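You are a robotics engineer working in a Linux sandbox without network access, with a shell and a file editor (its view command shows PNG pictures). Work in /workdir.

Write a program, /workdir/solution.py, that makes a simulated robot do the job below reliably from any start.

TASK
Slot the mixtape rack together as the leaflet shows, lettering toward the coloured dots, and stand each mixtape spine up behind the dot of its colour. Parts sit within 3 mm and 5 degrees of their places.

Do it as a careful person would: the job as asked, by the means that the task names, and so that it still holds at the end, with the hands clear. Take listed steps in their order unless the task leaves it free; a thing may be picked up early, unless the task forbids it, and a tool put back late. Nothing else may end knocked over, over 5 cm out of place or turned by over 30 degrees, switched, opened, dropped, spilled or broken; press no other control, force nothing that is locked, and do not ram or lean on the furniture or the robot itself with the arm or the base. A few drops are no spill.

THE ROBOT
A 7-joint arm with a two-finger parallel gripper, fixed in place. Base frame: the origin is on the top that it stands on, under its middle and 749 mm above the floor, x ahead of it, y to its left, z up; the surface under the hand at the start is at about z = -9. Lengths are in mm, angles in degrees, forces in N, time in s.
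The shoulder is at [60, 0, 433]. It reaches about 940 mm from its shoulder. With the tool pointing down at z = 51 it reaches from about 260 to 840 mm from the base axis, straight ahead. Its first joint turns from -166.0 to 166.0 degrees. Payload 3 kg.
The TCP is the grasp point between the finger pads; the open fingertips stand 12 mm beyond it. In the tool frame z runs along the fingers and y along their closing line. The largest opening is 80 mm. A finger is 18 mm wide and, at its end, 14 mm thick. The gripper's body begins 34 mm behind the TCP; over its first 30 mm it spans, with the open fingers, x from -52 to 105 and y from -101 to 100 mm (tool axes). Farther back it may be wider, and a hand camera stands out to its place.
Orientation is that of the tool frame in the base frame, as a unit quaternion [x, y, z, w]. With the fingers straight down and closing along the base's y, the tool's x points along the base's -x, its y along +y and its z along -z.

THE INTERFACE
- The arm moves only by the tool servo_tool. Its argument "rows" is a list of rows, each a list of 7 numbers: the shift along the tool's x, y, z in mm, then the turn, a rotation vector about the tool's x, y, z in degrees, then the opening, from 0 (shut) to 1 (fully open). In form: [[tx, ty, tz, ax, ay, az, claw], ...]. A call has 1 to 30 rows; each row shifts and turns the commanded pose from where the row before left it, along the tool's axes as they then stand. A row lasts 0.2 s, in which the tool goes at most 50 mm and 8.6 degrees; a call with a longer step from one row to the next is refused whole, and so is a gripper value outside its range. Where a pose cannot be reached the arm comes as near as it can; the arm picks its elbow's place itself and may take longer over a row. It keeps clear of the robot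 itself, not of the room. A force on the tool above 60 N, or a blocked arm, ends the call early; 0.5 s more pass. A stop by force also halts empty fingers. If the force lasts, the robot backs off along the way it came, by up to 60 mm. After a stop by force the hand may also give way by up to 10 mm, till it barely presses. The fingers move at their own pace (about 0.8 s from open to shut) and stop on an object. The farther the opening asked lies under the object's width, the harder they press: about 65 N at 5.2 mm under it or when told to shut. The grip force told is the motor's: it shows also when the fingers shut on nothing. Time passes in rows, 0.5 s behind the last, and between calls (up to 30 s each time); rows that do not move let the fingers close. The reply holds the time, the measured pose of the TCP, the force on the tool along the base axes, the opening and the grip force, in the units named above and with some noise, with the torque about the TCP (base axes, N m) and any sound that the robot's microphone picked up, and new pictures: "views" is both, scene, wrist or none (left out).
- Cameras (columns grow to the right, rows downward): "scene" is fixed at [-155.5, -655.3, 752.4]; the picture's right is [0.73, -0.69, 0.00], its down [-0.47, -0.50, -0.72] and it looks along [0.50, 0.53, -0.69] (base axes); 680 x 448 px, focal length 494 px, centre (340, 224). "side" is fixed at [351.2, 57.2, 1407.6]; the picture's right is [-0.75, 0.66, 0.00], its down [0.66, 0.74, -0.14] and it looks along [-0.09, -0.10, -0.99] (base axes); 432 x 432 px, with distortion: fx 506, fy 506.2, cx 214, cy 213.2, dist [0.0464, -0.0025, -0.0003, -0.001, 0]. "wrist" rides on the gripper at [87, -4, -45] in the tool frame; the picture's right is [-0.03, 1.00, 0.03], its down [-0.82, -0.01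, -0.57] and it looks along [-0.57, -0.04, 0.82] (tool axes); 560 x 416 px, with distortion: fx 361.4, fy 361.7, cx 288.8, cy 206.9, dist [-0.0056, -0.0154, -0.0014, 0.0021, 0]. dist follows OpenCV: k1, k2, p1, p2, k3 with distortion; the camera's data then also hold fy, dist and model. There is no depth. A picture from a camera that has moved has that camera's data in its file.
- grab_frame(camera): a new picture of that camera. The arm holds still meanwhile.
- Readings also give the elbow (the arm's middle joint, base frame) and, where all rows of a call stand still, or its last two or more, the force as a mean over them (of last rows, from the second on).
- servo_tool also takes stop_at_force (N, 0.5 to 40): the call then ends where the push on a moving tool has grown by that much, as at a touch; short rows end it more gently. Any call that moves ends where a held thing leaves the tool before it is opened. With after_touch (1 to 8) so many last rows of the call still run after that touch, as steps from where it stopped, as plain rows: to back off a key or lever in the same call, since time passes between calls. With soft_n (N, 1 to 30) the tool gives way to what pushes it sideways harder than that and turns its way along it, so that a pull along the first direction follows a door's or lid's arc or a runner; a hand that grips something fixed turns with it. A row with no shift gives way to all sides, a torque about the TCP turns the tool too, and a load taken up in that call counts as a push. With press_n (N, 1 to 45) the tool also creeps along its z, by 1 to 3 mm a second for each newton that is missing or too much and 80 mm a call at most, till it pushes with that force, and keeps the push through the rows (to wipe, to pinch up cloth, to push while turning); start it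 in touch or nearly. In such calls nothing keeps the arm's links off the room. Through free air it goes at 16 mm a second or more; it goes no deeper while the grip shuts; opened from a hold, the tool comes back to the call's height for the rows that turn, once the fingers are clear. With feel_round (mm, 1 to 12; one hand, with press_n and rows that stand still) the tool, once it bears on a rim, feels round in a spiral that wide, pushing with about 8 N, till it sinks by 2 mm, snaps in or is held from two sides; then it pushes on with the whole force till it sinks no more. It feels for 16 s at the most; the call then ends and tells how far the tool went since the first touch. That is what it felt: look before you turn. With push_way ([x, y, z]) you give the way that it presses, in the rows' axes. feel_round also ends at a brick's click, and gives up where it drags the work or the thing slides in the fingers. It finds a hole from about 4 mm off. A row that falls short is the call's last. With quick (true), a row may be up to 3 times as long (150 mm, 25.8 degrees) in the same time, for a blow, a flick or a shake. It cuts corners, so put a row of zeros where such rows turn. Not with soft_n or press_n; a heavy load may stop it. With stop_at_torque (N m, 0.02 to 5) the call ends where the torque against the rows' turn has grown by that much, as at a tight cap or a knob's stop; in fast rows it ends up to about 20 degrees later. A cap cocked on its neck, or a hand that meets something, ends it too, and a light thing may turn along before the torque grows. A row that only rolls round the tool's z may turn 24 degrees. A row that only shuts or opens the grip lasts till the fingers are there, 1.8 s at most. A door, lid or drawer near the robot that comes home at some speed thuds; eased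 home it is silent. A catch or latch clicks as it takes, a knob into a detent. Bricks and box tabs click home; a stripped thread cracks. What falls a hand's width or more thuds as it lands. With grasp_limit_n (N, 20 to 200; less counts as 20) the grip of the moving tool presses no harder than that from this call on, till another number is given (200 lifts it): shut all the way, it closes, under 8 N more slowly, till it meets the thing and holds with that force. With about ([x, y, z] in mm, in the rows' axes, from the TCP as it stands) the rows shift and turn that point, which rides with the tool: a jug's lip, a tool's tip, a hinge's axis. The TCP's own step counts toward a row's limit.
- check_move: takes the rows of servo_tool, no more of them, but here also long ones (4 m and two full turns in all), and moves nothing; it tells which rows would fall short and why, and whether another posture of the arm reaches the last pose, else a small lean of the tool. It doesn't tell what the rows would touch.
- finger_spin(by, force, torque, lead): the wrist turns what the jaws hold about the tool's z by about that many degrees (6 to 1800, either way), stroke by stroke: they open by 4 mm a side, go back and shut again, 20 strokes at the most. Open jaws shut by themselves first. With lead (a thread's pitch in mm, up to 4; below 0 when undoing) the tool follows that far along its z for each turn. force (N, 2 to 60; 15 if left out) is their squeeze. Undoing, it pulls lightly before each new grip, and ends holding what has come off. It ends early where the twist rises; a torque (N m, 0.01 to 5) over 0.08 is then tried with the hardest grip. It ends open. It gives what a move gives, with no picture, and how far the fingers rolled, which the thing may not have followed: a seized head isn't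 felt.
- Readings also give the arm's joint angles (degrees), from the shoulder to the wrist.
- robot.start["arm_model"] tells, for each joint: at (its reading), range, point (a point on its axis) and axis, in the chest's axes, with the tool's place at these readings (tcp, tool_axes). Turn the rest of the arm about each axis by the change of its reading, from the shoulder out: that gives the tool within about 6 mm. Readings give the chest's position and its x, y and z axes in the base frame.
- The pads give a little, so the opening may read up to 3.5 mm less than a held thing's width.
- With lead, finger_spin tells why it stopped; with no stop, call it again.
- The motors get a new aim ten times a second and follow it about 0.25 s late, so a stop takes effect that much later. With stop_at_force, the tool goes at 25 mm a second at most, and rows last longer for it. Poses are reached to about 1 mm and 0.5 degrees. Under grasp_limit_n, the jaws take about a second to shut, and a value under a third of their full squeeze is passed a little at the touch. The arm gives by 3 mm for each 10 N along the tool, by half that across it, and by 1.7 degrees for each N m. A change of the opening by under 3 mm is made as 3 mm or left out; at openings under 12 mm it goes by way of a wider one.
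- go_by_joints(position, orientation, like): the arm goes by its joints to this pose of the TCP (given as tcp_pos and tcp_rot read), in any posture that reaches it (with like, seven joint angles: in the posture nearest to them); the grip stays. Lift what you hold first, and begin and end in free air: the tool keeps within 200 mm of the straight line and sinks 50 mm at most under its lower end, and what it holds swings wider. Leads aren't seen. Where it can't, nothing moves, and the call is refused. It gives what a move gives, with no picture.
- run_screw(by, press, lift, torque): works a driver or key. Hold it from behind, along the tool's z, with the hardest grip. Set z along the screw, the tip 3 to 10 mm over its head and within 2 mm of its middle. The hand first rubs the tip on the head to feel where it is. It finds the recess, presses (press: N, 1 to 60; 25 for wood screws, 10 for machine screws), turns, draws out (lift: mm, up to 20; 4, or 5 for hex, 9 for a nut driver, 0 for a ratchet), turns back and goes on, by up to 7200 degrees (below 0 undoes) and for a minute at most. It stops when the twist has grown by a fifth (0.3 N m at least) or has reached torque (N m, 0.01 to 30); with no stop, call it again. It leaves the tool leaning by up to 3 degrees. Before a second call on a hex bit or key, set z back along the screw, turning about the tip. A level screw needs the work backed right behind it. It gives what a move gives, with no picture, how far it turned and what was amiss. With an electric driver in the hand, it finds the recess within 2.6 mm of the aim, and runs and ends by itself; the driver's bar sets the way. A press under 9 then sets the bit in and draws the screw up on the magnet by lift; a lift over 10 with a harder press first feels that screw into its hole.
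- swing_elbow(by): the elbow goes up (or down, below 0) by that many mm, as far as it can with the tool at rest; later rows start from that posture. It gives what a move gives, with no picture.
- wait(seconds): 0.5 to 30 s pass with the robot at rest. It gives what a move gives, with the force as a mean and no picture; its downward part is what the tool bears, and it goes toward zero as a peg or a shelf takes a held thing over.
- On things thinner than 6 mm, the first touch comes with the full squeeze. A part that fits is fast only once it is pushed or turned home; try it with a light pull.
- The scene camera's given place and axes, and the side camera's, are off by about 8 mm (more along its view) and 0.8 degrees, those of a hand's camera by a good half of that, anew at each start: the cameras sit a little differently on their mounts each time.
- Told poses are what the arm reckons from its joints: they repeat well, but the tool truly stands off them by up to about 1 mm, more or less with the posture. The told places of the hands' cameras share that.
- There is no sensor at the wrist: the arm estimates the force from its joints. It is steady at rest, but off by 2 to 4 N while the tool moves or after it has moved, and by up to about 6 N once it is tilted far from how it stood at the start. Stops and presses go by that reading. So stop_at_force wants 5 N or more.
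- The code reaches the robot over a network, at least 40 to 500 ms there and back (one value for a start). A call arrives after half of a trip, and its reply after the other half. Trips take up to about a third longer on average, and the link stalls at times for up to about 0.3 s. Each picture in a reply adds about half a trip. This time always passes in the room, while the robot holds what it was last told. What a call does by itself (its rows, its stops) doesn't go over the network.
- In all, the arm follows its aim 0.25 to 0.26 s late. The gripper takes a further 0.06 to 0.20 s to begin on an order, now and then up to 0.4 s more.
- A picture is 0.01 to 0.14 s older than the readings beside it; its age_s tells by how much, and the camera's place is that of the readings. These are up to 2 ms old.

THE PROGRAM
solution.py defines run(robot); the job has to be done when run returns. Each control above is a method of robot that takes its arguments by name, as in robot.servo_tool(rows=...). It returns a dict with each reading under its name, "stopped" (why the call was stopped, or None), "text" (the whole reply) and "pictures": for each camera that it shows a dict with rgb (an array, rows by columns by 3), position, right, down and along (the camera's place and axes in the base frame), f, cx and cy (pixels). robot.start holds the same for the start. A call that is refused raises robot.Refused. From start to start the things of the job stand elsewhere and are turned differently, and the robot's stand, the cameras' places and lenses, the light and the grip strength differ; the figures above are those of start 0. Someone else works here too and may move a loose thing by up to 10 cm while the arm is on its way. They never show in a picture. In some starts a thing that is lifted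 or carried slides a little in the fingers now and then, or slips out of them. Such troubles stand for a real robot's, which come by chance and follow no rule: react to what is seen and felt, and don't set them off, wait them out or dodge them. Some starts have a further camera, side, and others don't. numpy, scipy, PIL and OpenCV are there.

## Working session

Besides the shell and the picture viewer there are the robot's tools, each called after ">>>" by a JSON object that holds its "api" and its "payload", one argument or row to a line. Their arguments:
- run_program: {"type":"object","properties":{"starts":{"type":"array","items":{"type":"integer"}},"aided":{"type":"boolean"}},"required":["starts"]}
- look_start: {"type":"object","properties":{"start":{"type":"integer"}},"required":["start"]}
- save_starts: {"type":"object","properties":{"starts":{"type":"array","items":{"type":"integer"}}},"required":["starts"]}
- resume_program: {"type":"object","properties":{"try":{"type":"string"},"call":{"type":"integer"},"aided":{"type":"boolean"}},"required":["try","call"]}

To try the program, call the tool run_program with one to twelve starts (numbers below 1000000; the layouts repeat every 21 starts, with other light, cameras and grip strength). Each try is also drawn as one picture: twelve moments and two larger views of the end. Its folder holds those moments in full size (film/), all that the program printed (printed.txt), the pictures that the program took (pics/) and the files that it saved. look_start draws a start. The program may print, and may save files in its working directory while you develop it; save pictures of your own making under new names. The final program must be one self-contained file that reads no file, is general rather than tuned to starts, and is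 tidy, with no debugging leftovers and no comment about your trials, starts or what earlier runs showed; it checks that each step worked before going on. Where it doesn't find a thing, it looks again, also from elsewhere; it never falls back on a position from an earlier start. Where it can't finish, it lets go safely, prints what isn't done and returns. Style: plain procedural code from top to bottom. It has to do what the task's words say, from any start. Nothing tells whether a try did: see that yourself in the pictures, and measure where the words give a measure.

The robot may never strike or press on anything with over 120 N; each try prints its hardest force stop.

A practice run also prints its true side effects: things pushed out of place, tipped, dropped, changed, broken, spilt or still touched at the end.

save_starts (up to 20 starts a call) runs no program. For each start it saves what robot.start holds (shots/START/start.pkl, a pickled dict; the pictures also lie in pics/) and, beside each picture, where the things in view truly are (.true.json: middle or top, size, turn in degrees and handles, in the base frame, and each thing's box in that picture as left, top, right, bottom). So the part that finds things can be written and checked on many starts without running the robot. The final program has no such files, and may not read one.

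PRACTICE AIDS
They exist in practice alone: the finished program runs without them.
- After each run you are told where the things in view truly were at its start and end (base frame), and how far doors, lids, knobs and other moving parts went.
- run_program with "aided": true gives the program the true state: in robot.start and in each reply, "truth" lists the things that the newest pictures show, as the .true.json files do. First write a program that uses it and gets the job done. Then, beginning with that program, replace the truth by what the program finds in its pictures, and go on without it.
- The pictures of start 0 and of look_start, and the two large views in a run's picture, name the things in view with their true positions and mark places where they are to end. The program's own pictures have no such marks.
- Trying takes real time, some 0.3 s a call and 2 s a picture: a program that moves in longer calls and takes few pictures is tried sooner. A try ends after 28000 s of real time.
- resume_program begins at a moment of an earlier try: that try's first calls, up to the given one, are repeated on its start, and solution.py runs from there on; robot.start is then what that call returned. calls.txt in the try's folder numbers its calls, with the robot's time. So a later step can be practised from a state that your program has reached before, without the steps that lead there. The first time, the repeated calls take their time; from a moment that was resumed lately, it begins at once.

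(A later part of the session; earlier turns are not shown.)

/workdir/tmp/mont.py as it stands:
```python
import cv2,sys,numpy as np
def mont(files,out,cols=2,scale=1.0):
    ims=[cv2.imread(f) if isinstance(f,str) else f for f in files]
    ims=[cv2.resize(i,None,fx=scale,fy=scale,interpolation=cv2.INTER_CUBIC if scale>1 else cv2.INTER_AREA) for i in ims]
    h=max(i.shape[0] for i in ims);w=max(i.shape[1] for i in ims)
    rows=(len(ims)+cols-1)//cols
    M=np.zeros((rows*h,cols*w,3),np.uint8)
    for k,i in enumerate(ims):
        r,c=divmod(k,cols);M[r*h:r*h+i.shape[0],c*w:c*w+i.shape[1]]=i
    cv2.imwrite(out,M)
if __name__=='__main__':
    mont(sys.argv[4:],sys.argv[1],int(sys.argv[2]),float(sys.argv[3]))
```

```bash
cd /workdir; cat shots/*/pics/*.true.json | grep -o '"name": "[^"]*"' | sort | uniq -c; grep -o '{"name": "tape[^}]*}' shots/{3,4,7,8}/pics/*.true.json; python3 - <<'E'
import json,glob
n=0
for f in glob.glob('shots/*/pics/*.true.json'):
    for t in json.load(open(f))['things']:
        if 'yaw' not in t and n<5: print(f,t); n+=1
E
python3 tmp/mont.py tmp/b.png 2 1 shots/{10,11,13,20,14,19}/pics/000_scene.png
```

```text
     63 "name": "blue mixtape"
      6 "name": "duster"
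     63 "name": "front rail"
     63 "name": "green mixtape"
     21 "name": "mixtape rack leaflet"
     63 "name": "orange mixtape"
     63 "name": "pink mixtape"
     63 "name": "purple mixtape"
    252 "name": "rack divider"
     63 "name": "rack sign"
     63 "name": "red mixtape"
     36 "name": "tape rack base"
     63 "name": "teal mixtape"
     63 "name": "white mixtape"
     63 "name": "yellow mixtape"
shots/3/pics/000_scene.true.json:{"name": "tape rack base", "centre": [309.0, -161.0, 25.0], "size": [363.0, 157.0, 32.0], "yaw": -85.0, "tilt": 0, "foot_top_z": [9.0, 41.0], "box": [279, 207, 385, 289]}
shots/3/pics/000_side.true.json:{"name": "tape rack base", "centre": [309.0, -161.0, 25.0], "size": [363.0, 157.0, 32.0], "yaw": -85.0, "tilt": 0, "foot_top_z": [9.0, 41.0], "box": [183, 187, 242, 290]}
shots/3/pics/000_wrist.true.json:{"name": "tape rack base", "centre": [309.0, -161.0, 25.0], "size": [363.0, 157.0, 32.0], "yaw": -85.0, "tilt": 0, "foot_top_z": [9.0, 41.0], "box": [62, -21, 554, 76]}
shots/4/pics/000_scene.true.json:{"name": "tape rack base", "centre": [284.0, -204.0, 17.0], "size": [368.0, 159.0, 33.0], "yaw": 83.0, "tilt": 0, "foot_top_z": [1.0, 33.0], "box": [255, 174, 410, 318]}
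shots/4/pics/000_side.true.json:{"name": "tape rack base", "centre": [284.0, -204.0, 17.0], "size": [368.0, 159.0, 33.0], "yaw": 83.0, "tilt": 0, "foot_top_z": [1.0, 33.0], "box": [146, 155, 273, 260]}
shots/4/pics/000_wrist.true.json:{"name": "tape rack base", "centre": [284.0, -204.0, 17.0], "size": [368.0, 159.0, 33.0], "yaw": 83.0, "tilt": 0, "foot_top_z": [1.0, 33.0], "box": [259, -2, 564, 105]}
shots/7/pics/000_scene.true.json:{"name": "tape rack base", "centre": [290.0, -223.0, 23.0], "size": [352.0, 152.0, 31.0], "yaw": -99.0, "tilt": 0, "foot_top_z": [7.0, 38.0], "box": [231, 170, 394, 303]}
shots/7/pics/000_side.true.json:{"name": "tape rack base", "centre": [290.0, -223.0, 23.0], "size": [352.0, 152.0, 31.0], "yaw": -99.0, "tilt": 0, "foot_top_z": [7.0, 38.0], "box": [153, 222, 288, 294]}
shots/7/pics/000_wrist.true.json:{"name": "tape rack base", "centre": [290.0, -223.0, 23.0], "size": [352.0, 152.0, 31.0], "yaw": -99.0, "tilt": 0, "foot_top_z": [7.0, 38.0], "box": [200, -12, 572, 125]}
shots/8/pics/000_scene.true.json:{"name": "tape rack base", "centre": [250.0, -253.0, 22.0], "size": [357.0, 154.0, 32.0], "yaw": -103.0, "tilt": 0, "foot_top_z": [6.0, 38.0], "box": [195, 197, 408, 335]}
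shots/8/pics/000_side.true.json:{"name": "tape rack base", "centre": [250.0, -253.0, 22.0], "size": [357.0, 154.0, 32.0], "yaw": -103.0, "tilt": 0, "foot_top_z": [6.0, 38.0], "box": [150, 164, 282, 258]}
shots/8/pics/000_wrist.true.json:{"name": "tape rack base", "centre": [250.0, -253.0, 22.0], "size": [357.0, 154.0, 32.0], "yaw": -103.0, "tilt": 0, "foot_top_z": [6.0, 38.0], "box": [344, -7, 576, 176]}
shots/2/pics/000_wrist.true.json {'name': 'duster', 'centre': [-132.0, -682.0, 8.0], 'corners': [[-6.0, -722.0, -5.0], [-36.0, -580.0, -4.0], [-205.0, -655.0, 12.0], [-217.0, -746.0, 15.0]], 'top_z': 55.0, 'own_corners': [[-170.0, -635.0, 5.0], [-208.0, -707.0, -6.0], [-28.0, -669.0, -6.0], [-36.0, -580.0, -4.0]], 'lies_open': 0.32}
shots/2/pics/000_side.true.json {'name': 'duster', 'centre': [-132.0, -682.0, 8.0], 'corners': [[-6.0, -722.0, -5.0], [-36.0, -580.0, -4.0], [-205.0, -655.0, 12.0], [-217.0, -746.0, 15.0]], 'top_z': 55.0, 'own_corners': [[-170.0, -635.0, 5.0], [-208.0, -707.0, -6.0], [-28.0, -669.0, -6.0], [-36.0, -580.0, -4.0]], 'lies_open': 0.32, 'box': [111, 88, 118, 95]}
shots/2/pics/000_scene.true.json {'name': 'duster', 'centre': [-132.0, -682.0, 8.0], 'corners': [[-6.0, -722.0, -5.0], [-36.0, -580.0, -4.0], [-205.0, -655.0, 12.0], [-217.0, -746.0, 15.0]], 'top_z': 55.0, 'own_corners': [[-170.0, -635.0, 5.0], [-208.0, -707.0, -6.0], [-28.0, -669.0, -6.0], [-36.0, -580.0, -4.0]], 'lies_open': 0.32, 'box': [390, 89, 451, 134]}
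shots/10/pics/000_wrist.true.json {'name': 'duster', 'centre': [392.0, 306.0, 11.0], 'corners': [[263.0, 281.0, -3.0], [355.0, 171.0, -2.0], [470.0, 317.0, 15.0], [437.0, 403.0, 17.0]], 'top_z': 57.0, 'own_corners': [[448.0, 282.0, 8.0], [447.0, 364.0, -4.0], [307.0, 245.0, -4.0], [355.0, 171.0, -2.0]], 'lies_open': 0.32}
shots/10/pics/000_side.true.json {'name': 'duster', 'centre': [392.0, 306.0, 11.0], 'corners': [[263.0, 281.0, -3.0], [355.0, 171.0, -2.0], [470.0, 317.0, 15.0], [437.0, 403.0, 17.0]], 'top_z': 57.0, 'own_corners': [[448.0, 282.0, 8.0], [447.0, 364.0, -4.0], [307.0, 245.0, -4.0], [355.0, 171.0, -2.0]], 'lies_open': 0.32}
```

View /workdir/tmp/b.png

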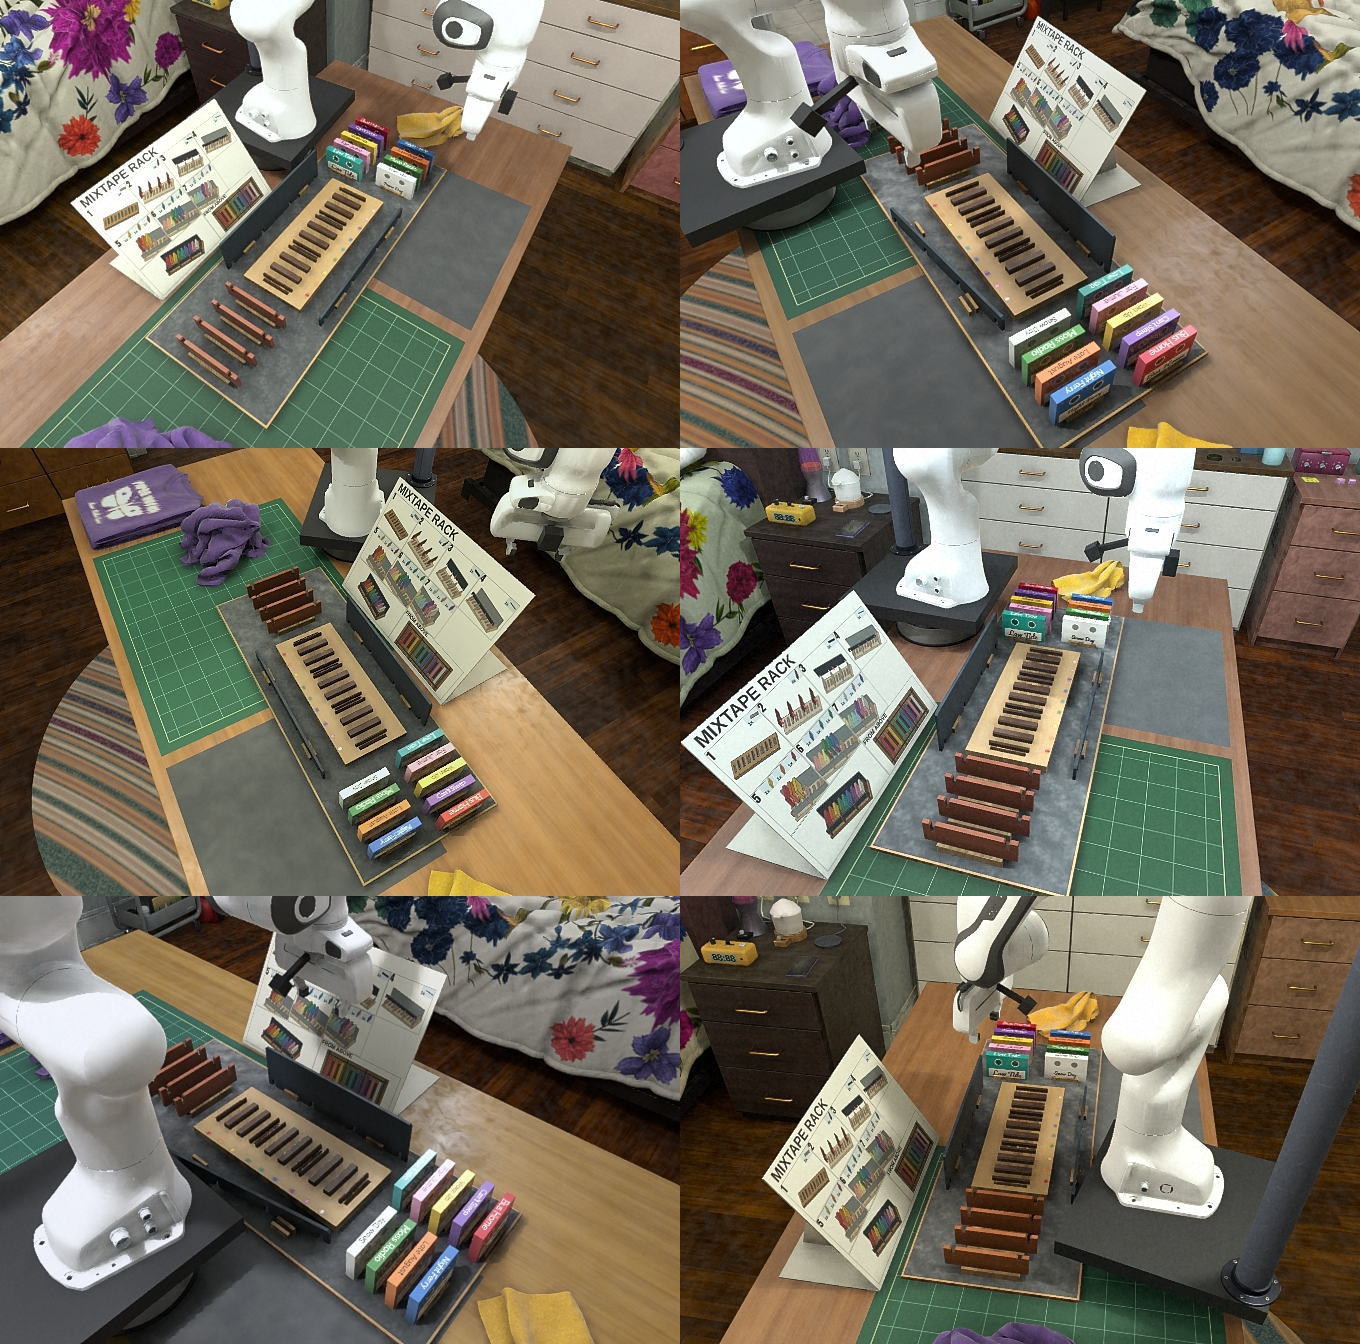

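```bash
cd /workdir; python3 tmp/mont.py tmp/b.png 2 1.3 runs/003_start4/pics/000_scene.png runs/003_start4/pics/000_wrist.png runs/003_start4/pics/000_side.png; python3 tmp/mont.py tmp/a.png 4 0.9 shots/{1,2,3,6,7,9,10,11,13,14,19,20}/pics/000_side.png
```

```text
(no output)
```

View /workdir/tmp/b.png

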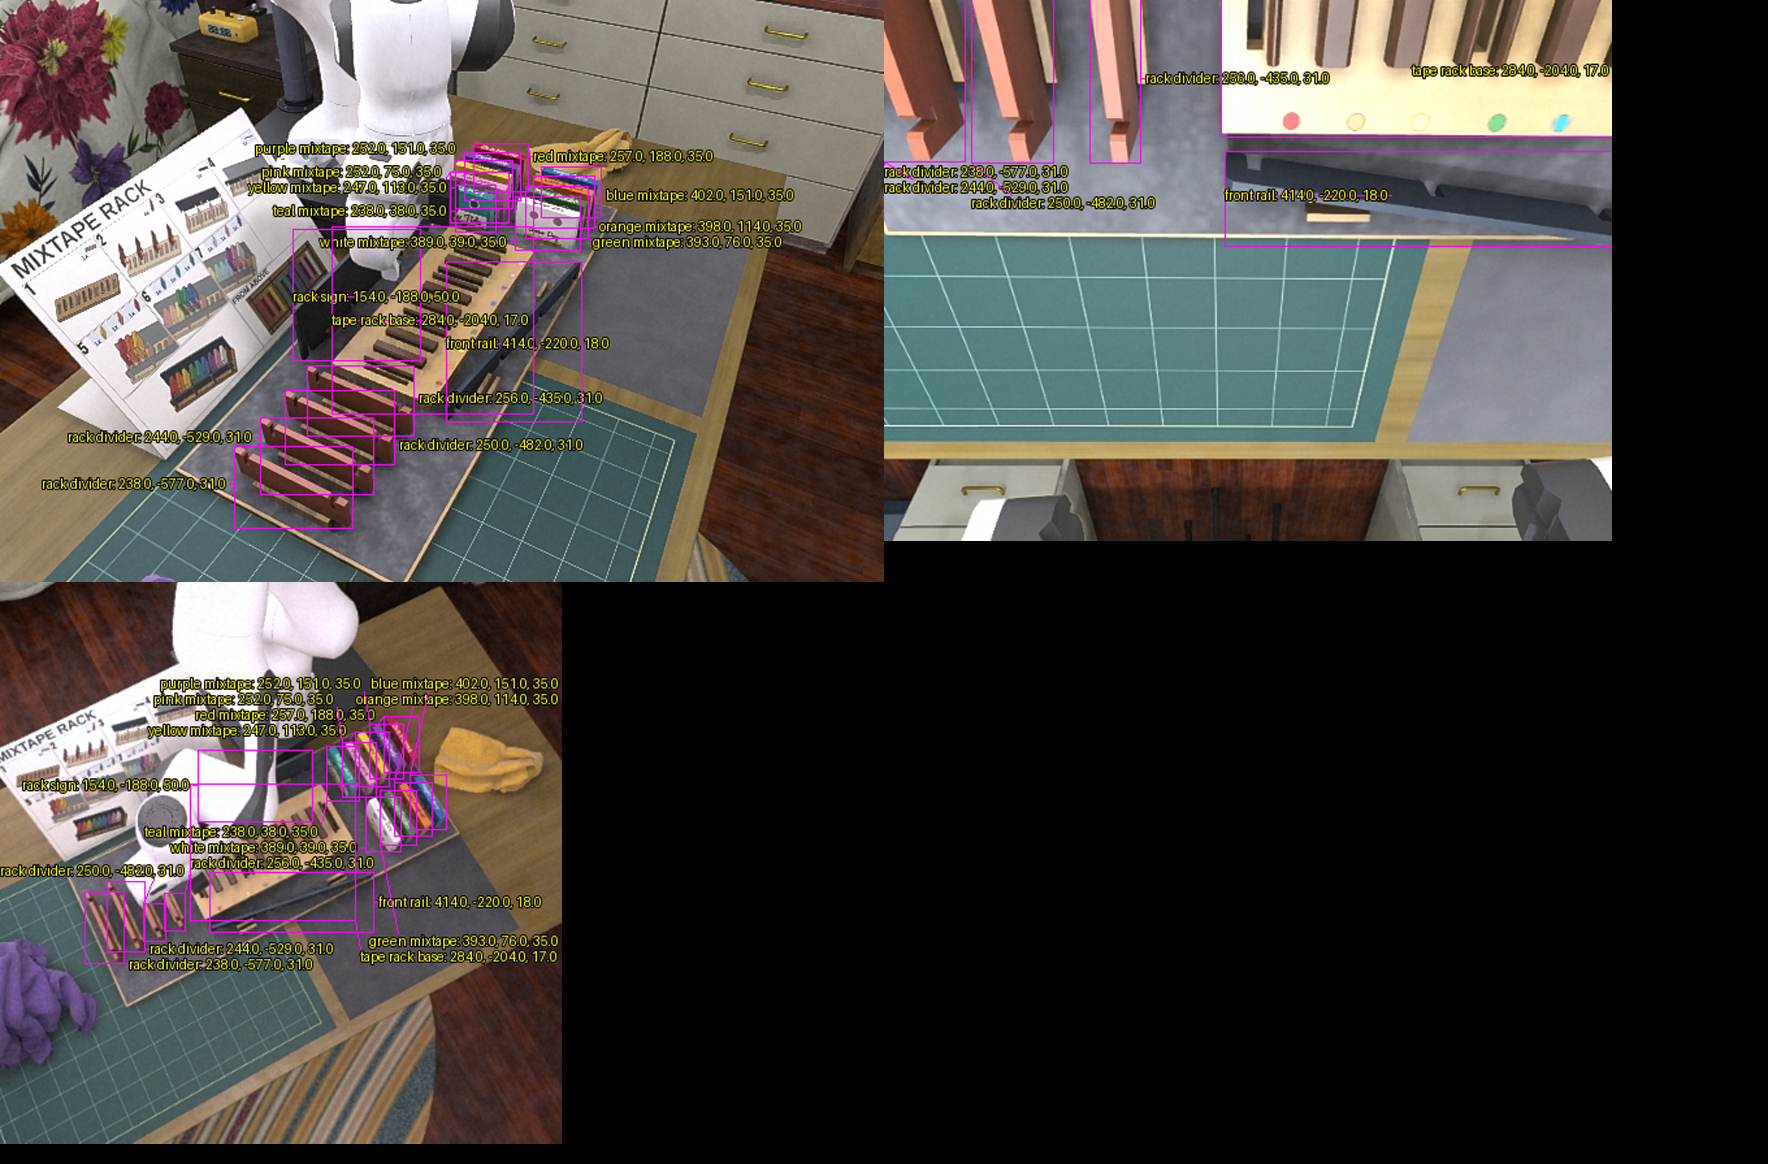

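View /workdir/tmp/a.png

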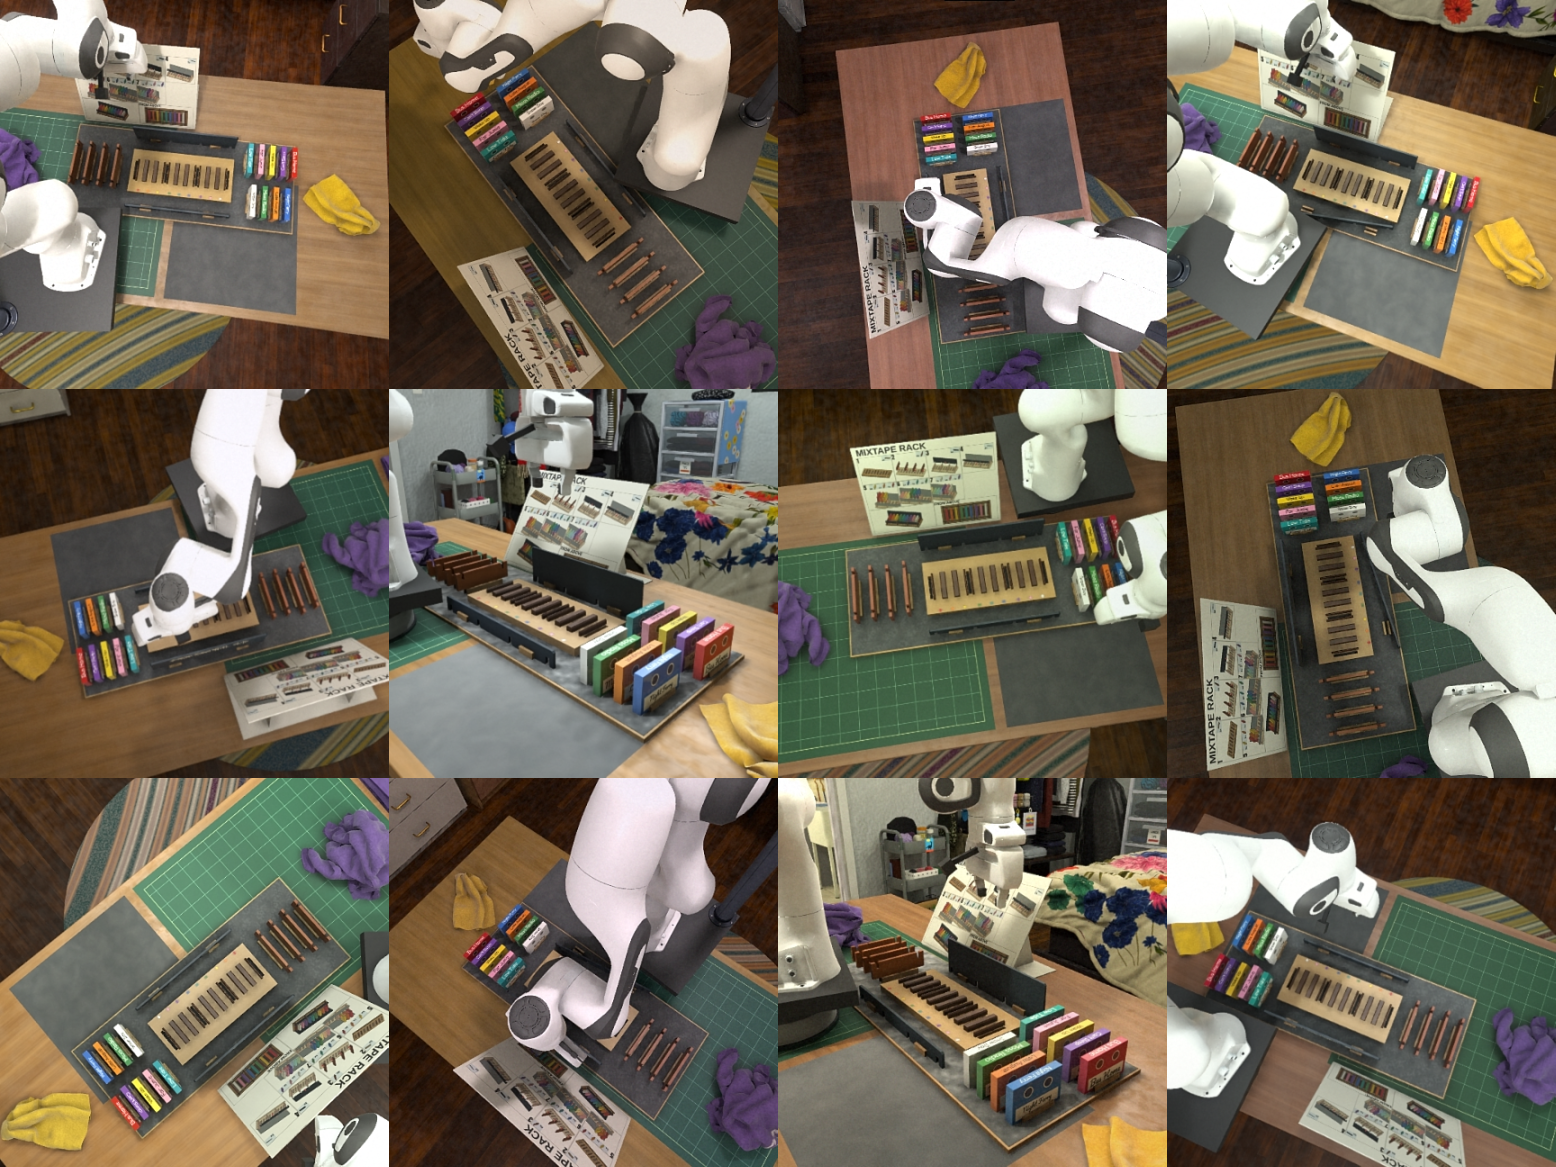

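```bash
cd /workdir; cat > tmp/lib0.py <<'E'
import numpy as np, cv2, pickle
from scipy.spatial.transform import Rotation as Rot
S={}
def pose(r): return np.array(r['tcp_pos'],float),Rot.from_quat(r['tcp_rot']).as_matrix()
def down(yaw,pitch=0,roll=0):
    # yaw: direction of tool -x (where the camera looks)
    return Rot.from_euler('z',yaw,degrees=True).as_matrix()@np.diag([-1.,1,-1])@Rot.from_euler('y',pitch,degrees=True).as_matrix()@Rot.from_euler('x',roll,degrees=True).as_matrix()
def rows_to(p0,R0,p1,R1,g,mm=40,deg=8):
    rv=Rot.from_matrix(R0.T@R1).as_rotvec()
    n=int(max(1,np.ceil(np.linalg.norm(p1-p0)/mm),np.ceil(np.degrees(np.linalg.norm(rv))/deg)))
    rows=[]
    for i in range(n):
        R=R0@Rot.from_rotvec(rv*i/n).as_matrix()
        rows.append([*map(float,R.T@(p1-p0)/n),*map(float,np.degrees(rv)/n),float(g)])
    return rows
def init(robot):
    S['r']=robot.start; S['robot']=robot; S['g']=1; S['pics']=[]
def go(p,R=None,g=None,mm=40,deg=8,**kw):
    p0,R0=pose(S['r'])
    if R is None:R=R0
    if g is not None:S['g']=g
    rows=rows_to(p0,R0,np.array(p,float),R,S['g'],mm,deg)
    while rows:
        S['r']=S['robot'].servo_tool(rows=rows[:30],**kw); rows=rows[30:]
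        if S['r']['stopped']: print('STOP',S['r']['stopped']);break
    p1,R1=pose(S['r'])
    print('go',np.round(p),'err',np.round(p1-p,1),np.round(np.degrees(Rot.from_matrix(R1.T@R).as_rotvec()),2),S['r']['joint angles'],'F',S['r']['force'],'w',S['r']['gripper_width'],'t',S['r']['time_s'])
    return S['r']
def snap(cam='wrist'):
    r=S['robot'].grab_frame(camera=cam); S['pics'].append(r); return r
def look(target,dist,yaw,pitch,roll=0):
    w=S['robot'].start['pictures']['wrist'];p,R=pose(S['robot'].start)
    c=R.T@(np.array(w['position'])-p);a=R.T@np.array(w['along'])
    R=down(yaw,pitch,roll)
    return np.array(target)-R@a*dist-R@c,R
E
cat tmp/lib0.py > solution.py; cat >> solution.py <<'E'
def run(robot):
    init(robot)
    o=np.array([277,-299,0.]);ya=-6;a=np.radians(ya);u=np.array([np.cos(a),np.sin(a),0]);v=np.array([-u[1],u[0],0]);z=np.array([0,0,1.])
    o=o-12*v
    K=lambda a,b,c:o+a*u+b*v+c*z
    go([350,-200,320],down(ya))
    print(S['r']['text'])
    for b,h,d in ((260,190,170),(90,190,170),(260,70,200),(90,70,200)):
        go(*look(K(200+h*0.5,b,h),d+30,ya,-25 if h>100 else -15)); r=snap()
    print(r['text'],r.keys())
    go(K(0,0,250),down(ya))
    go(*look(K(0,0,20),330,ya,35));snap()
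    go(*look(K(0,100,20),170,ya,25));snap()
    go(*look(K(0,-100,20),170,ya,25));snap()
    go(*look(K(129,0,50),260,ya,-15));snap()
    go(*look(K(0,290,30),250,ya,35));snap()
    go(*look(K(0,230,30),170,ya+90,-15));snap()
    go(*look(K(0,0,30),330,ya,35))
    go(*look(K(0,-300,60),330,ya,35));snap()
    go(*look(K(0,-250,30),220,ya-90,-10));snap()
    go(*look(K(0,0,20),220,ya-90,0));snap()
    go(*look(K(-125,-20,20),230,ya-180,-10));snap()
    go(K(0,-200,200),down(ya-180))
    go(*look(K(129,-100,50),220,ya-180-35,-10));snap()
    snap('scene');snap('side')
E
```

```text
(no output)
```

>>> {"api": "run_program", "payload": {
  "starts": [1],
  "aided": true
}}

```text
start 1: the program ran to its end; ended at 52 s after 36 calls; force stops 0; side effects: none; picture: runs/004_start1/film.png
truly, at the start (base frame, mm): rack divider middle [313.0, 48.0, 29.0], turned 174.0 degrees; rack divider middle [309.0, 3.0, 29.0], turned 174.0 degrees; rack divider middle [304.0, -43.0, 29.0], turned -5.0 degrees; rack divider middle [300.0, -89.0, 29.0], turned 174.0 degrees; front rail middle [152.0, -299.0, 17.0], turned 84.0 degrees; rack sign middle [404.0, -324.0, 48.0], turned 84.0 degrees; red mixtape middle [313.0, -688.0, 33.0], turned 174.0 degrees; orange mixtape middle [176.0, -620.0, 33.0], turned 174.0 degrees; yellow mixtape middle [320.0, -616.0, 33.0], turned 174.0 degrees; green mixtape middle [179.0, -584.0, 33.0], turned 174.0 degrees; teal mixtape middle [328.0, -543.0, 33.0], turned 174.0 degrees; blue mixtape middle [172.0, -656.0, 33.0], turned 174.0 degrees; purple mixtape middle [317.0, -652.0, 33.0], turned -6.0 degrees; pink mixtape middle [324.0, -579.0, 33.0], turned 174.0 degrees; white mixtape middle [183.0, -547.0, 33.0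], turned 174.0 degrees; mixtape rack leaflet middle [567.0, -162.0, 117.0], turned -94.0 degrees
truly, at the end (base frame, mm): rack divider middle [313.0, 48.0, 29.0], turned 174.0 degrees; rack divider middle [309.0, 3.0, 29.0], turned 174.0 degrees; rack divider middle [304.0, -43.0, 29.0], turned -5.0 degrees; rack divider middle [300.0, -89.0, 29.0], turned 174.0 degrees; front rail middle [152.0, -299.0, 17.0], turned 84.0 degrees; rack sign middle [404.0, -324.0, 48.0], turned 84.0 degrees; red mixtape middle [313.0, -688.0, 33.0], turned 174.0 degrees; orange mixtape middle [176.0, -620.0, 33.0], turned 174.0 degrees; yellow mixtape middle [320.0, -616.0, 33.0], turned 174.0 degrees; green mixtape middle [179.0, -584.0, 33.0], turned 174.0 degrees; teal mixtape middle [328.0, -543.0, 33.0], turned 174.0 degrees; blue mixtape middle [172.0, -656.0, 33.0], turned 174.0 degrees; purple mixtape middle [317.0, -652.0, 33.0], turned -6.0 degrees; pink mixtape middle [324.0, -579.0, 33.0], turned 174.0 degrees; white mixtape middle [183.0, -547.0, 33.0], turned 174.0 degrees; tape rack base middle [278.0, -312.0, 16.0], turned -96.0 degrees
0.7 -0.3 -0.9] [ 0.28 -0.14  0.07] [78.8, -12.2, -110.4, 150.4, 5.7, 3.2, -34.0] F [0.5, 2.6, -1.4] w 80.0 t 6.3
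go [449. -71. 184.] err [ 0.  -0.3  0.3] [-0.26  0.09 -0.09] [157.6, -9.1, -164.8, 164.1, 15.4, -8.3, -17.1] F [0.7, 2.1, 0.6] w 80.0 t 9.1
go [ 431. -240.  184.] err [ 0.9  1.1 -0.5] [ 0.13 -0.15  0.32] [114.0, -14.6, -148.4, 155.3, 8.6, -0.8, -39.0] F [-0.1, 1.0, 0.1] w 80.0 t 11.4
taken dict_keys(['stopped', 'text', 'taken', 'truth', 'pictures'])
go [ 276. -311.  250.] err [-1.4  0.7 -0.1] [ 0.    0.   -0.54] [87.6, 10.4, -140.1, 160.0, 14.1, 28.7, -58.9] F [0.5, 1.5, 0.4] w 80.0 t 13.7
go [ 300. -320.  260.] err [0.5 0.  0.6] [-0.04  0.17 -0.14] [82.3, -12.0, -126.3, 135.7, -31.2, 70.7, -16.7] F [-2.7, 2.8, 1.2] w 80.0 t 15.6
go [ 306. -214.  105.] err [-1.1  1.2  0.2] [-0.25  0.02  0.43] [92.4, -30.7, -137.0, 147.9, -54.7, 46.1, 11.8] F [-0.9, 1.0, 1.3] w 80.0 t 17.9
go [ 285. -413.  105.] err [-0.4 -1.  -0.7] [ 0.51 -0.12  0.13] [84.4, -40.9, -142.3, 124.1, -56.5, 56.2, -9.1] F [-1.2, 0.3, 0.0] w 80.0 t 20.6
go [ 292. -317.  182.] err [-0.   1.8 -0.1] [-0.36  0.09  0.03] [51.0, -22.7, -124.0, 158.0, -55.6, 5.6, -14.8] F [1.6, 2.4, -2.2] w 80.0 t 23.2
go [335. -29. 191.] err [ 0.6  0.1 -0.3] [-0.27 -0.18 -0.22] [98.7, -18.7, -109.4, 153.1, -20.9, 59.3, 17.1] F [-0.5, 1.8, -0.4] w 80.0 t 26.1
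go [ 296. -122.  108.] err [ 1.1 -0.5 -1.3] [-0.2   0.23  0.46] [82.7, -30.1, -141.5, 164.1, -66.1, 10.3, -78.3] F [-0.1, 2.6, 1.5] w 80.0 t 30.7
go [ 300. -320.  270.] err [-1.8 -0.5  0.1] [ 0.24 -0.09 -0.3 ] [71.3, -14.2, -115.2, 135.2, -33.3, 73.8, -15.1] F [-2.2, 0.4, 0.2] w 80.0 t 34.6
go [ 269. -618.  300.] err [ 1.1  0.7 -1. ] [-0.05 -0.31  0.21] [86.8, -46.8, -136.6, 80.8, -54.7, 94.1, -35.3] F [-1.2, 1.7, 0.5] w 80.0 t 37.2
go [ 254. -490.  145.] err [ 1.3 -0.3  0.2] [ 0.27  0.15 -0.21] [72.7, -33.5, -146.5, 130.2, -64.1, 22.7, 76.5] F [0.7, 1.5, -0.5] w 80.0 t 41.2
go [ 278. -262.  145.] err [-0.8 -0.   0.3] [-0.16  0.01 -0.16] [67.7, -19.7, -133.1, 159.0, -63.6, 16.0, 91.7] F [0.1, 1.7, 0.7] w 80.0 t 43.8
go [ 227. -323.  141.] err [25.3 29.3  3.4] [ 3.79 -4.08 44.12] [100.5, -12.6, -164.1, 159.3, -42.1, 12.9, 119.2] F [-0.3, 0.3, -1.3] w 80.0 t 46.5
go [ 255. -510.  200.] err [-2.1 35.8 -9.2] [-0.9   0.39  7.95] [94.4, -19.9, -163.5, 134.1, -11.6, 28.3, 118.4] F [0.0, 0.8, 0.3] w 80.0 t 49.0
go [ 448. -468.  165.] err [-192.6   -6.1   26.3] [ 2.73 -9.07 42.11] [94.5, -20.0, -163.3, 133.8, -11.3, 28.4, 119.2] F [-0.1, 1.2, 1.0] w 80.0 t 50.1
```

```bash
cd /workdir; ls runs/004_start1 runs/004_start1/pics; head -20 runs/004_start1/printed.txt; cd runs/004_start1/pics; python3 /workdir/tmp/mont.py /workdir/tmp/a.png 2 1.5 $(ls *wrist.png | sed -n '5p;4p;3p;2p' | tac); python3 -c "
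import cv2
i=cv2.imread('/workdir/tmp/a.png');cv2.imwrite('/workdir/tmp/a.png',i[::-1,::-1])"
```

```text
runs/004_start1:
calls.txt
film
film.png
pics
printed.txt
solution.py

runs/004_start1/pics:
000_scene.json
000_scene.png
000_side.json
000_side.png
000_wrist.json
000_wrist.png
003_wrist.json
003_wrist.png
006_wrist.json
006_wrist.png
008_wrist.json
008_wrist.png
011_wrist.json
011_wrist.png
014_wrist.json
014_wrist.png
017_wrist.json
017_wrist.png
019_wrist.json
019_wrist.png
022_wrist.json
022_wrist.png
024_wrist.json
024_wrist.png
027_wrist.json
027_wrist.png
031_wrist.json
031_wrist.png
033_wrist.json
033_wrist.png
036_wrist.json
036_wrist.png
038_wrist.json
038_wrist.png
042_wrist.json
042_wrist.png
043_scene.json
043_scene.png
044_side.json
044_side.png
go [ 350 -200  320] err [-0.5  0.4 -0.6] [ 0.22 -0.13  0.16] [5.3, -32.0, -43.8, 160.7, -29.5, 47.7, -7.0] F [0.0, 1.5, -0.1] w 80.0 t 1.5
time_s: 1.5
tcp_pos: [349.5, -199.6, 319.4]
tcp_rot: [0.051, 0.999, 0.002, -0.001]
force: [0.0, 1.5, -0.1]
wrist_torque: [-0.01, 0.03, 0.05]
gripper_width: 80.0
gripper_force: 0.1
joint angles: [5.3, -32.0, -43.8, 160.7, -29.5, 47.7, -7.0]
elbow: [-51.0, -67.9, 733.2]
joints allow a turn about the tool's z of: [190.0, -230.0]
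chest position: [-0.0, 0.1, 433.0]
chest axes: [[1.0, 0.0, 0.0], [0.0, 1.0, 0.0], [0.0, 0.0, 1.0]]
go [517. -77. 274.] err [ 0.3 -1.5  0. ] [-0.34  0.24 -0.15] [50.1, -1.7, -59.3, 159.2, 4.8, -3.5, -8.1] F [2.6, -0.6, 0.4] w 80.0 t 3.8
go [ 499. -246.  274.] err [ 0.7 -0.3 -0.9] [ 0.28 -0.14  0.07] [78.8, -12.2, -110.4, 150.4, 5.7, 3.2, -34.0] F [0.5, 2.6, -1.4] w 80.0 t 6.3
go [449. -71. 184.] err [ 0.  -0.3  0.3] [-0.26  0.09 -0.09] [157.6, -9.1, -164.8, 164.1, 15.4, -8.3, -17.1] F [0.7, 2.1, 0.6] w 80.0 t 9.1
go [ 431. -240.  184.] err [ 0.9  1.1 -0.5] [ 0.13 -0.15  0.32] [114.0, -14.6, -148.4, 155.3, 8.6, -0.8, -39.0] F [-0.1, 1.0, 0.1] w 80.0 t 11.4
taken dict_keys(['stopped', 'text', 'taken', 'truth', 'pictures'])
go [ 276. -311.  250.] err [-1.4  0.7 -0.1] [ 0.    0.   -0.54] [87.6, 10.4, -140.1, 160.0, 14.1, 28.7, -58.9] F [0.5, 1.5, 0.4] w 80.0 t 13.7
go [ 300. -320.  260.] err [0.5 0.  0.6] [-0.04  0.17 -0.14] [82.3, -12.0, -126.3, 135.7, -31.2, 70.7, -16.7] F [-2.7, 2.8, 1.2] w 80.0 t 15.6
```

View /workdir/tmp/a.png

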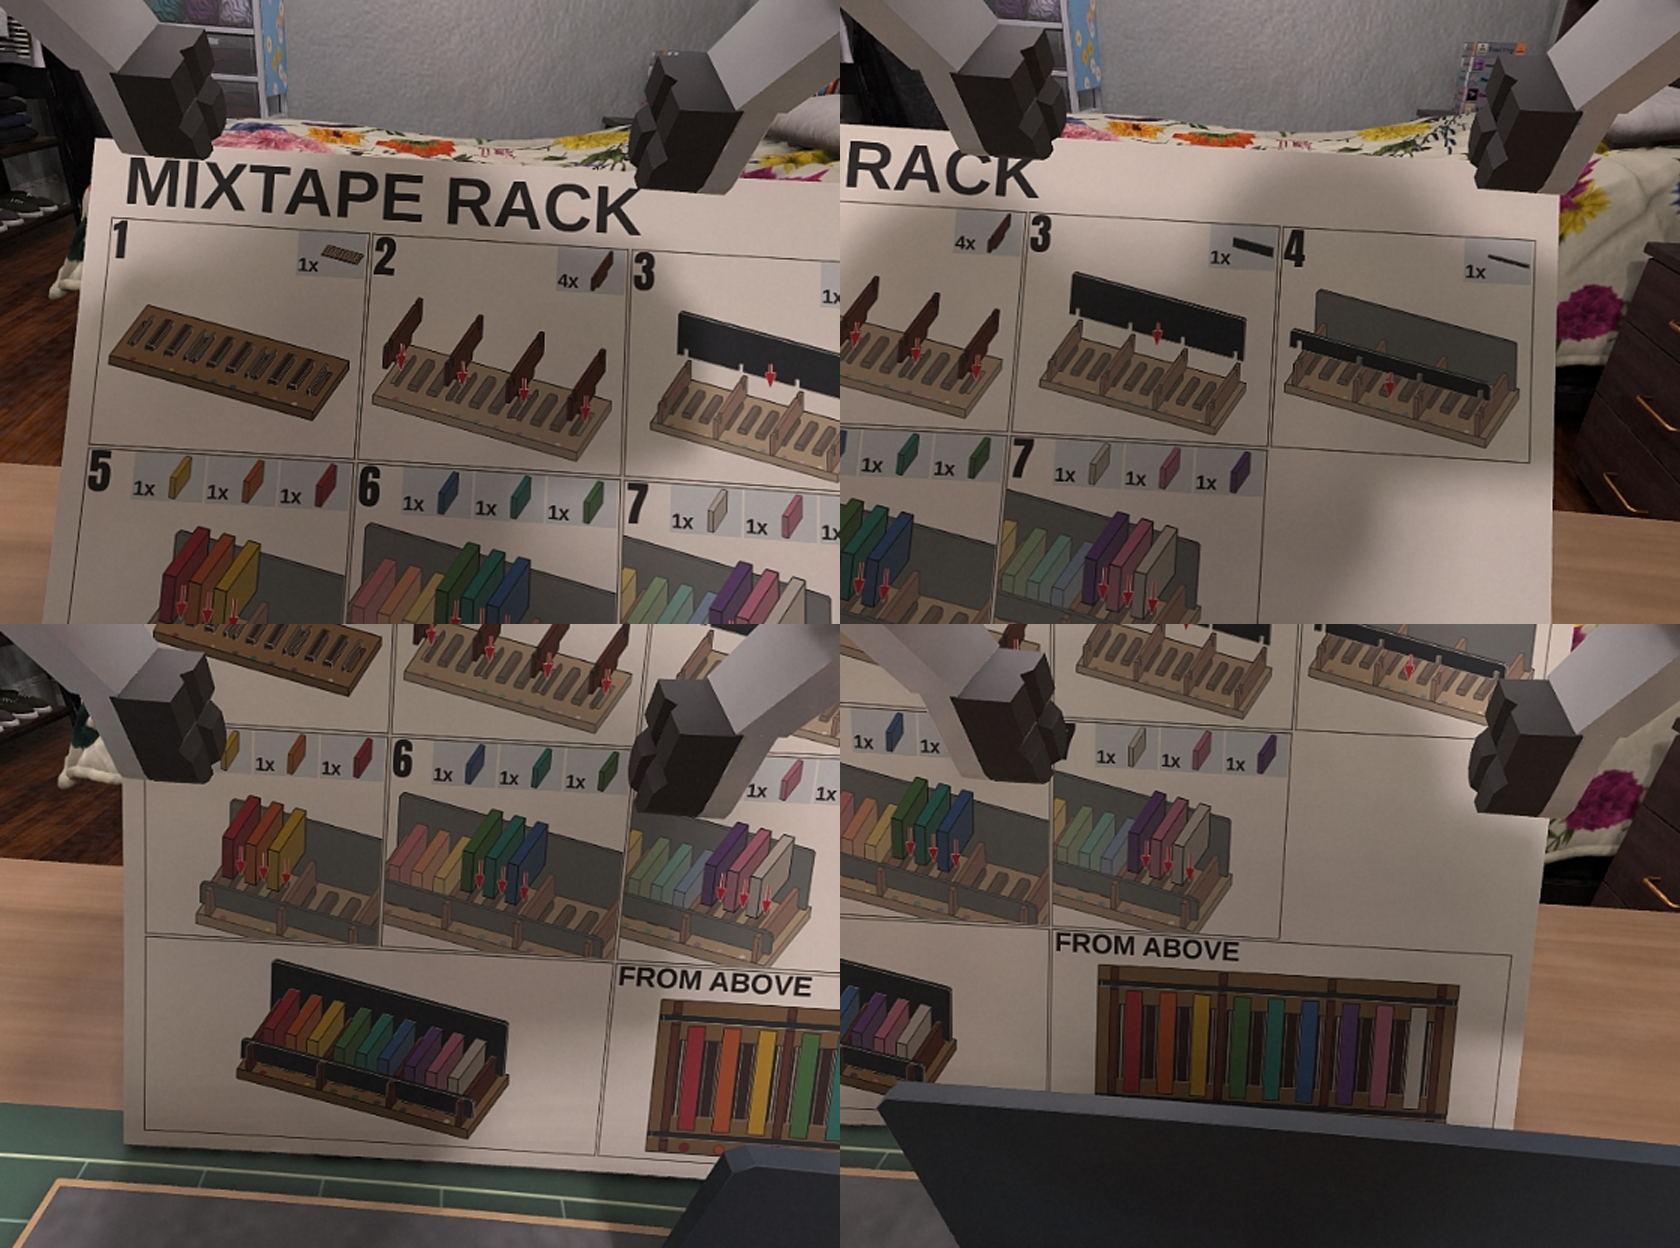

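```bash
cd /workdir/runs/004_start1/pics; python3 /workdir/tmp/mont.py /workdir/tmp/a.png 2 1.5 014_wrist.png 017_wrist.png 022_wrist.png 024_wrist.png;  python3 /workdir/tmp/mont.py /workdir/tmp/b.png 2 1.5 027_wrist.png 031_wrist.png 036_wrist.png 038_wrist.png
```

```text
(no output)
```

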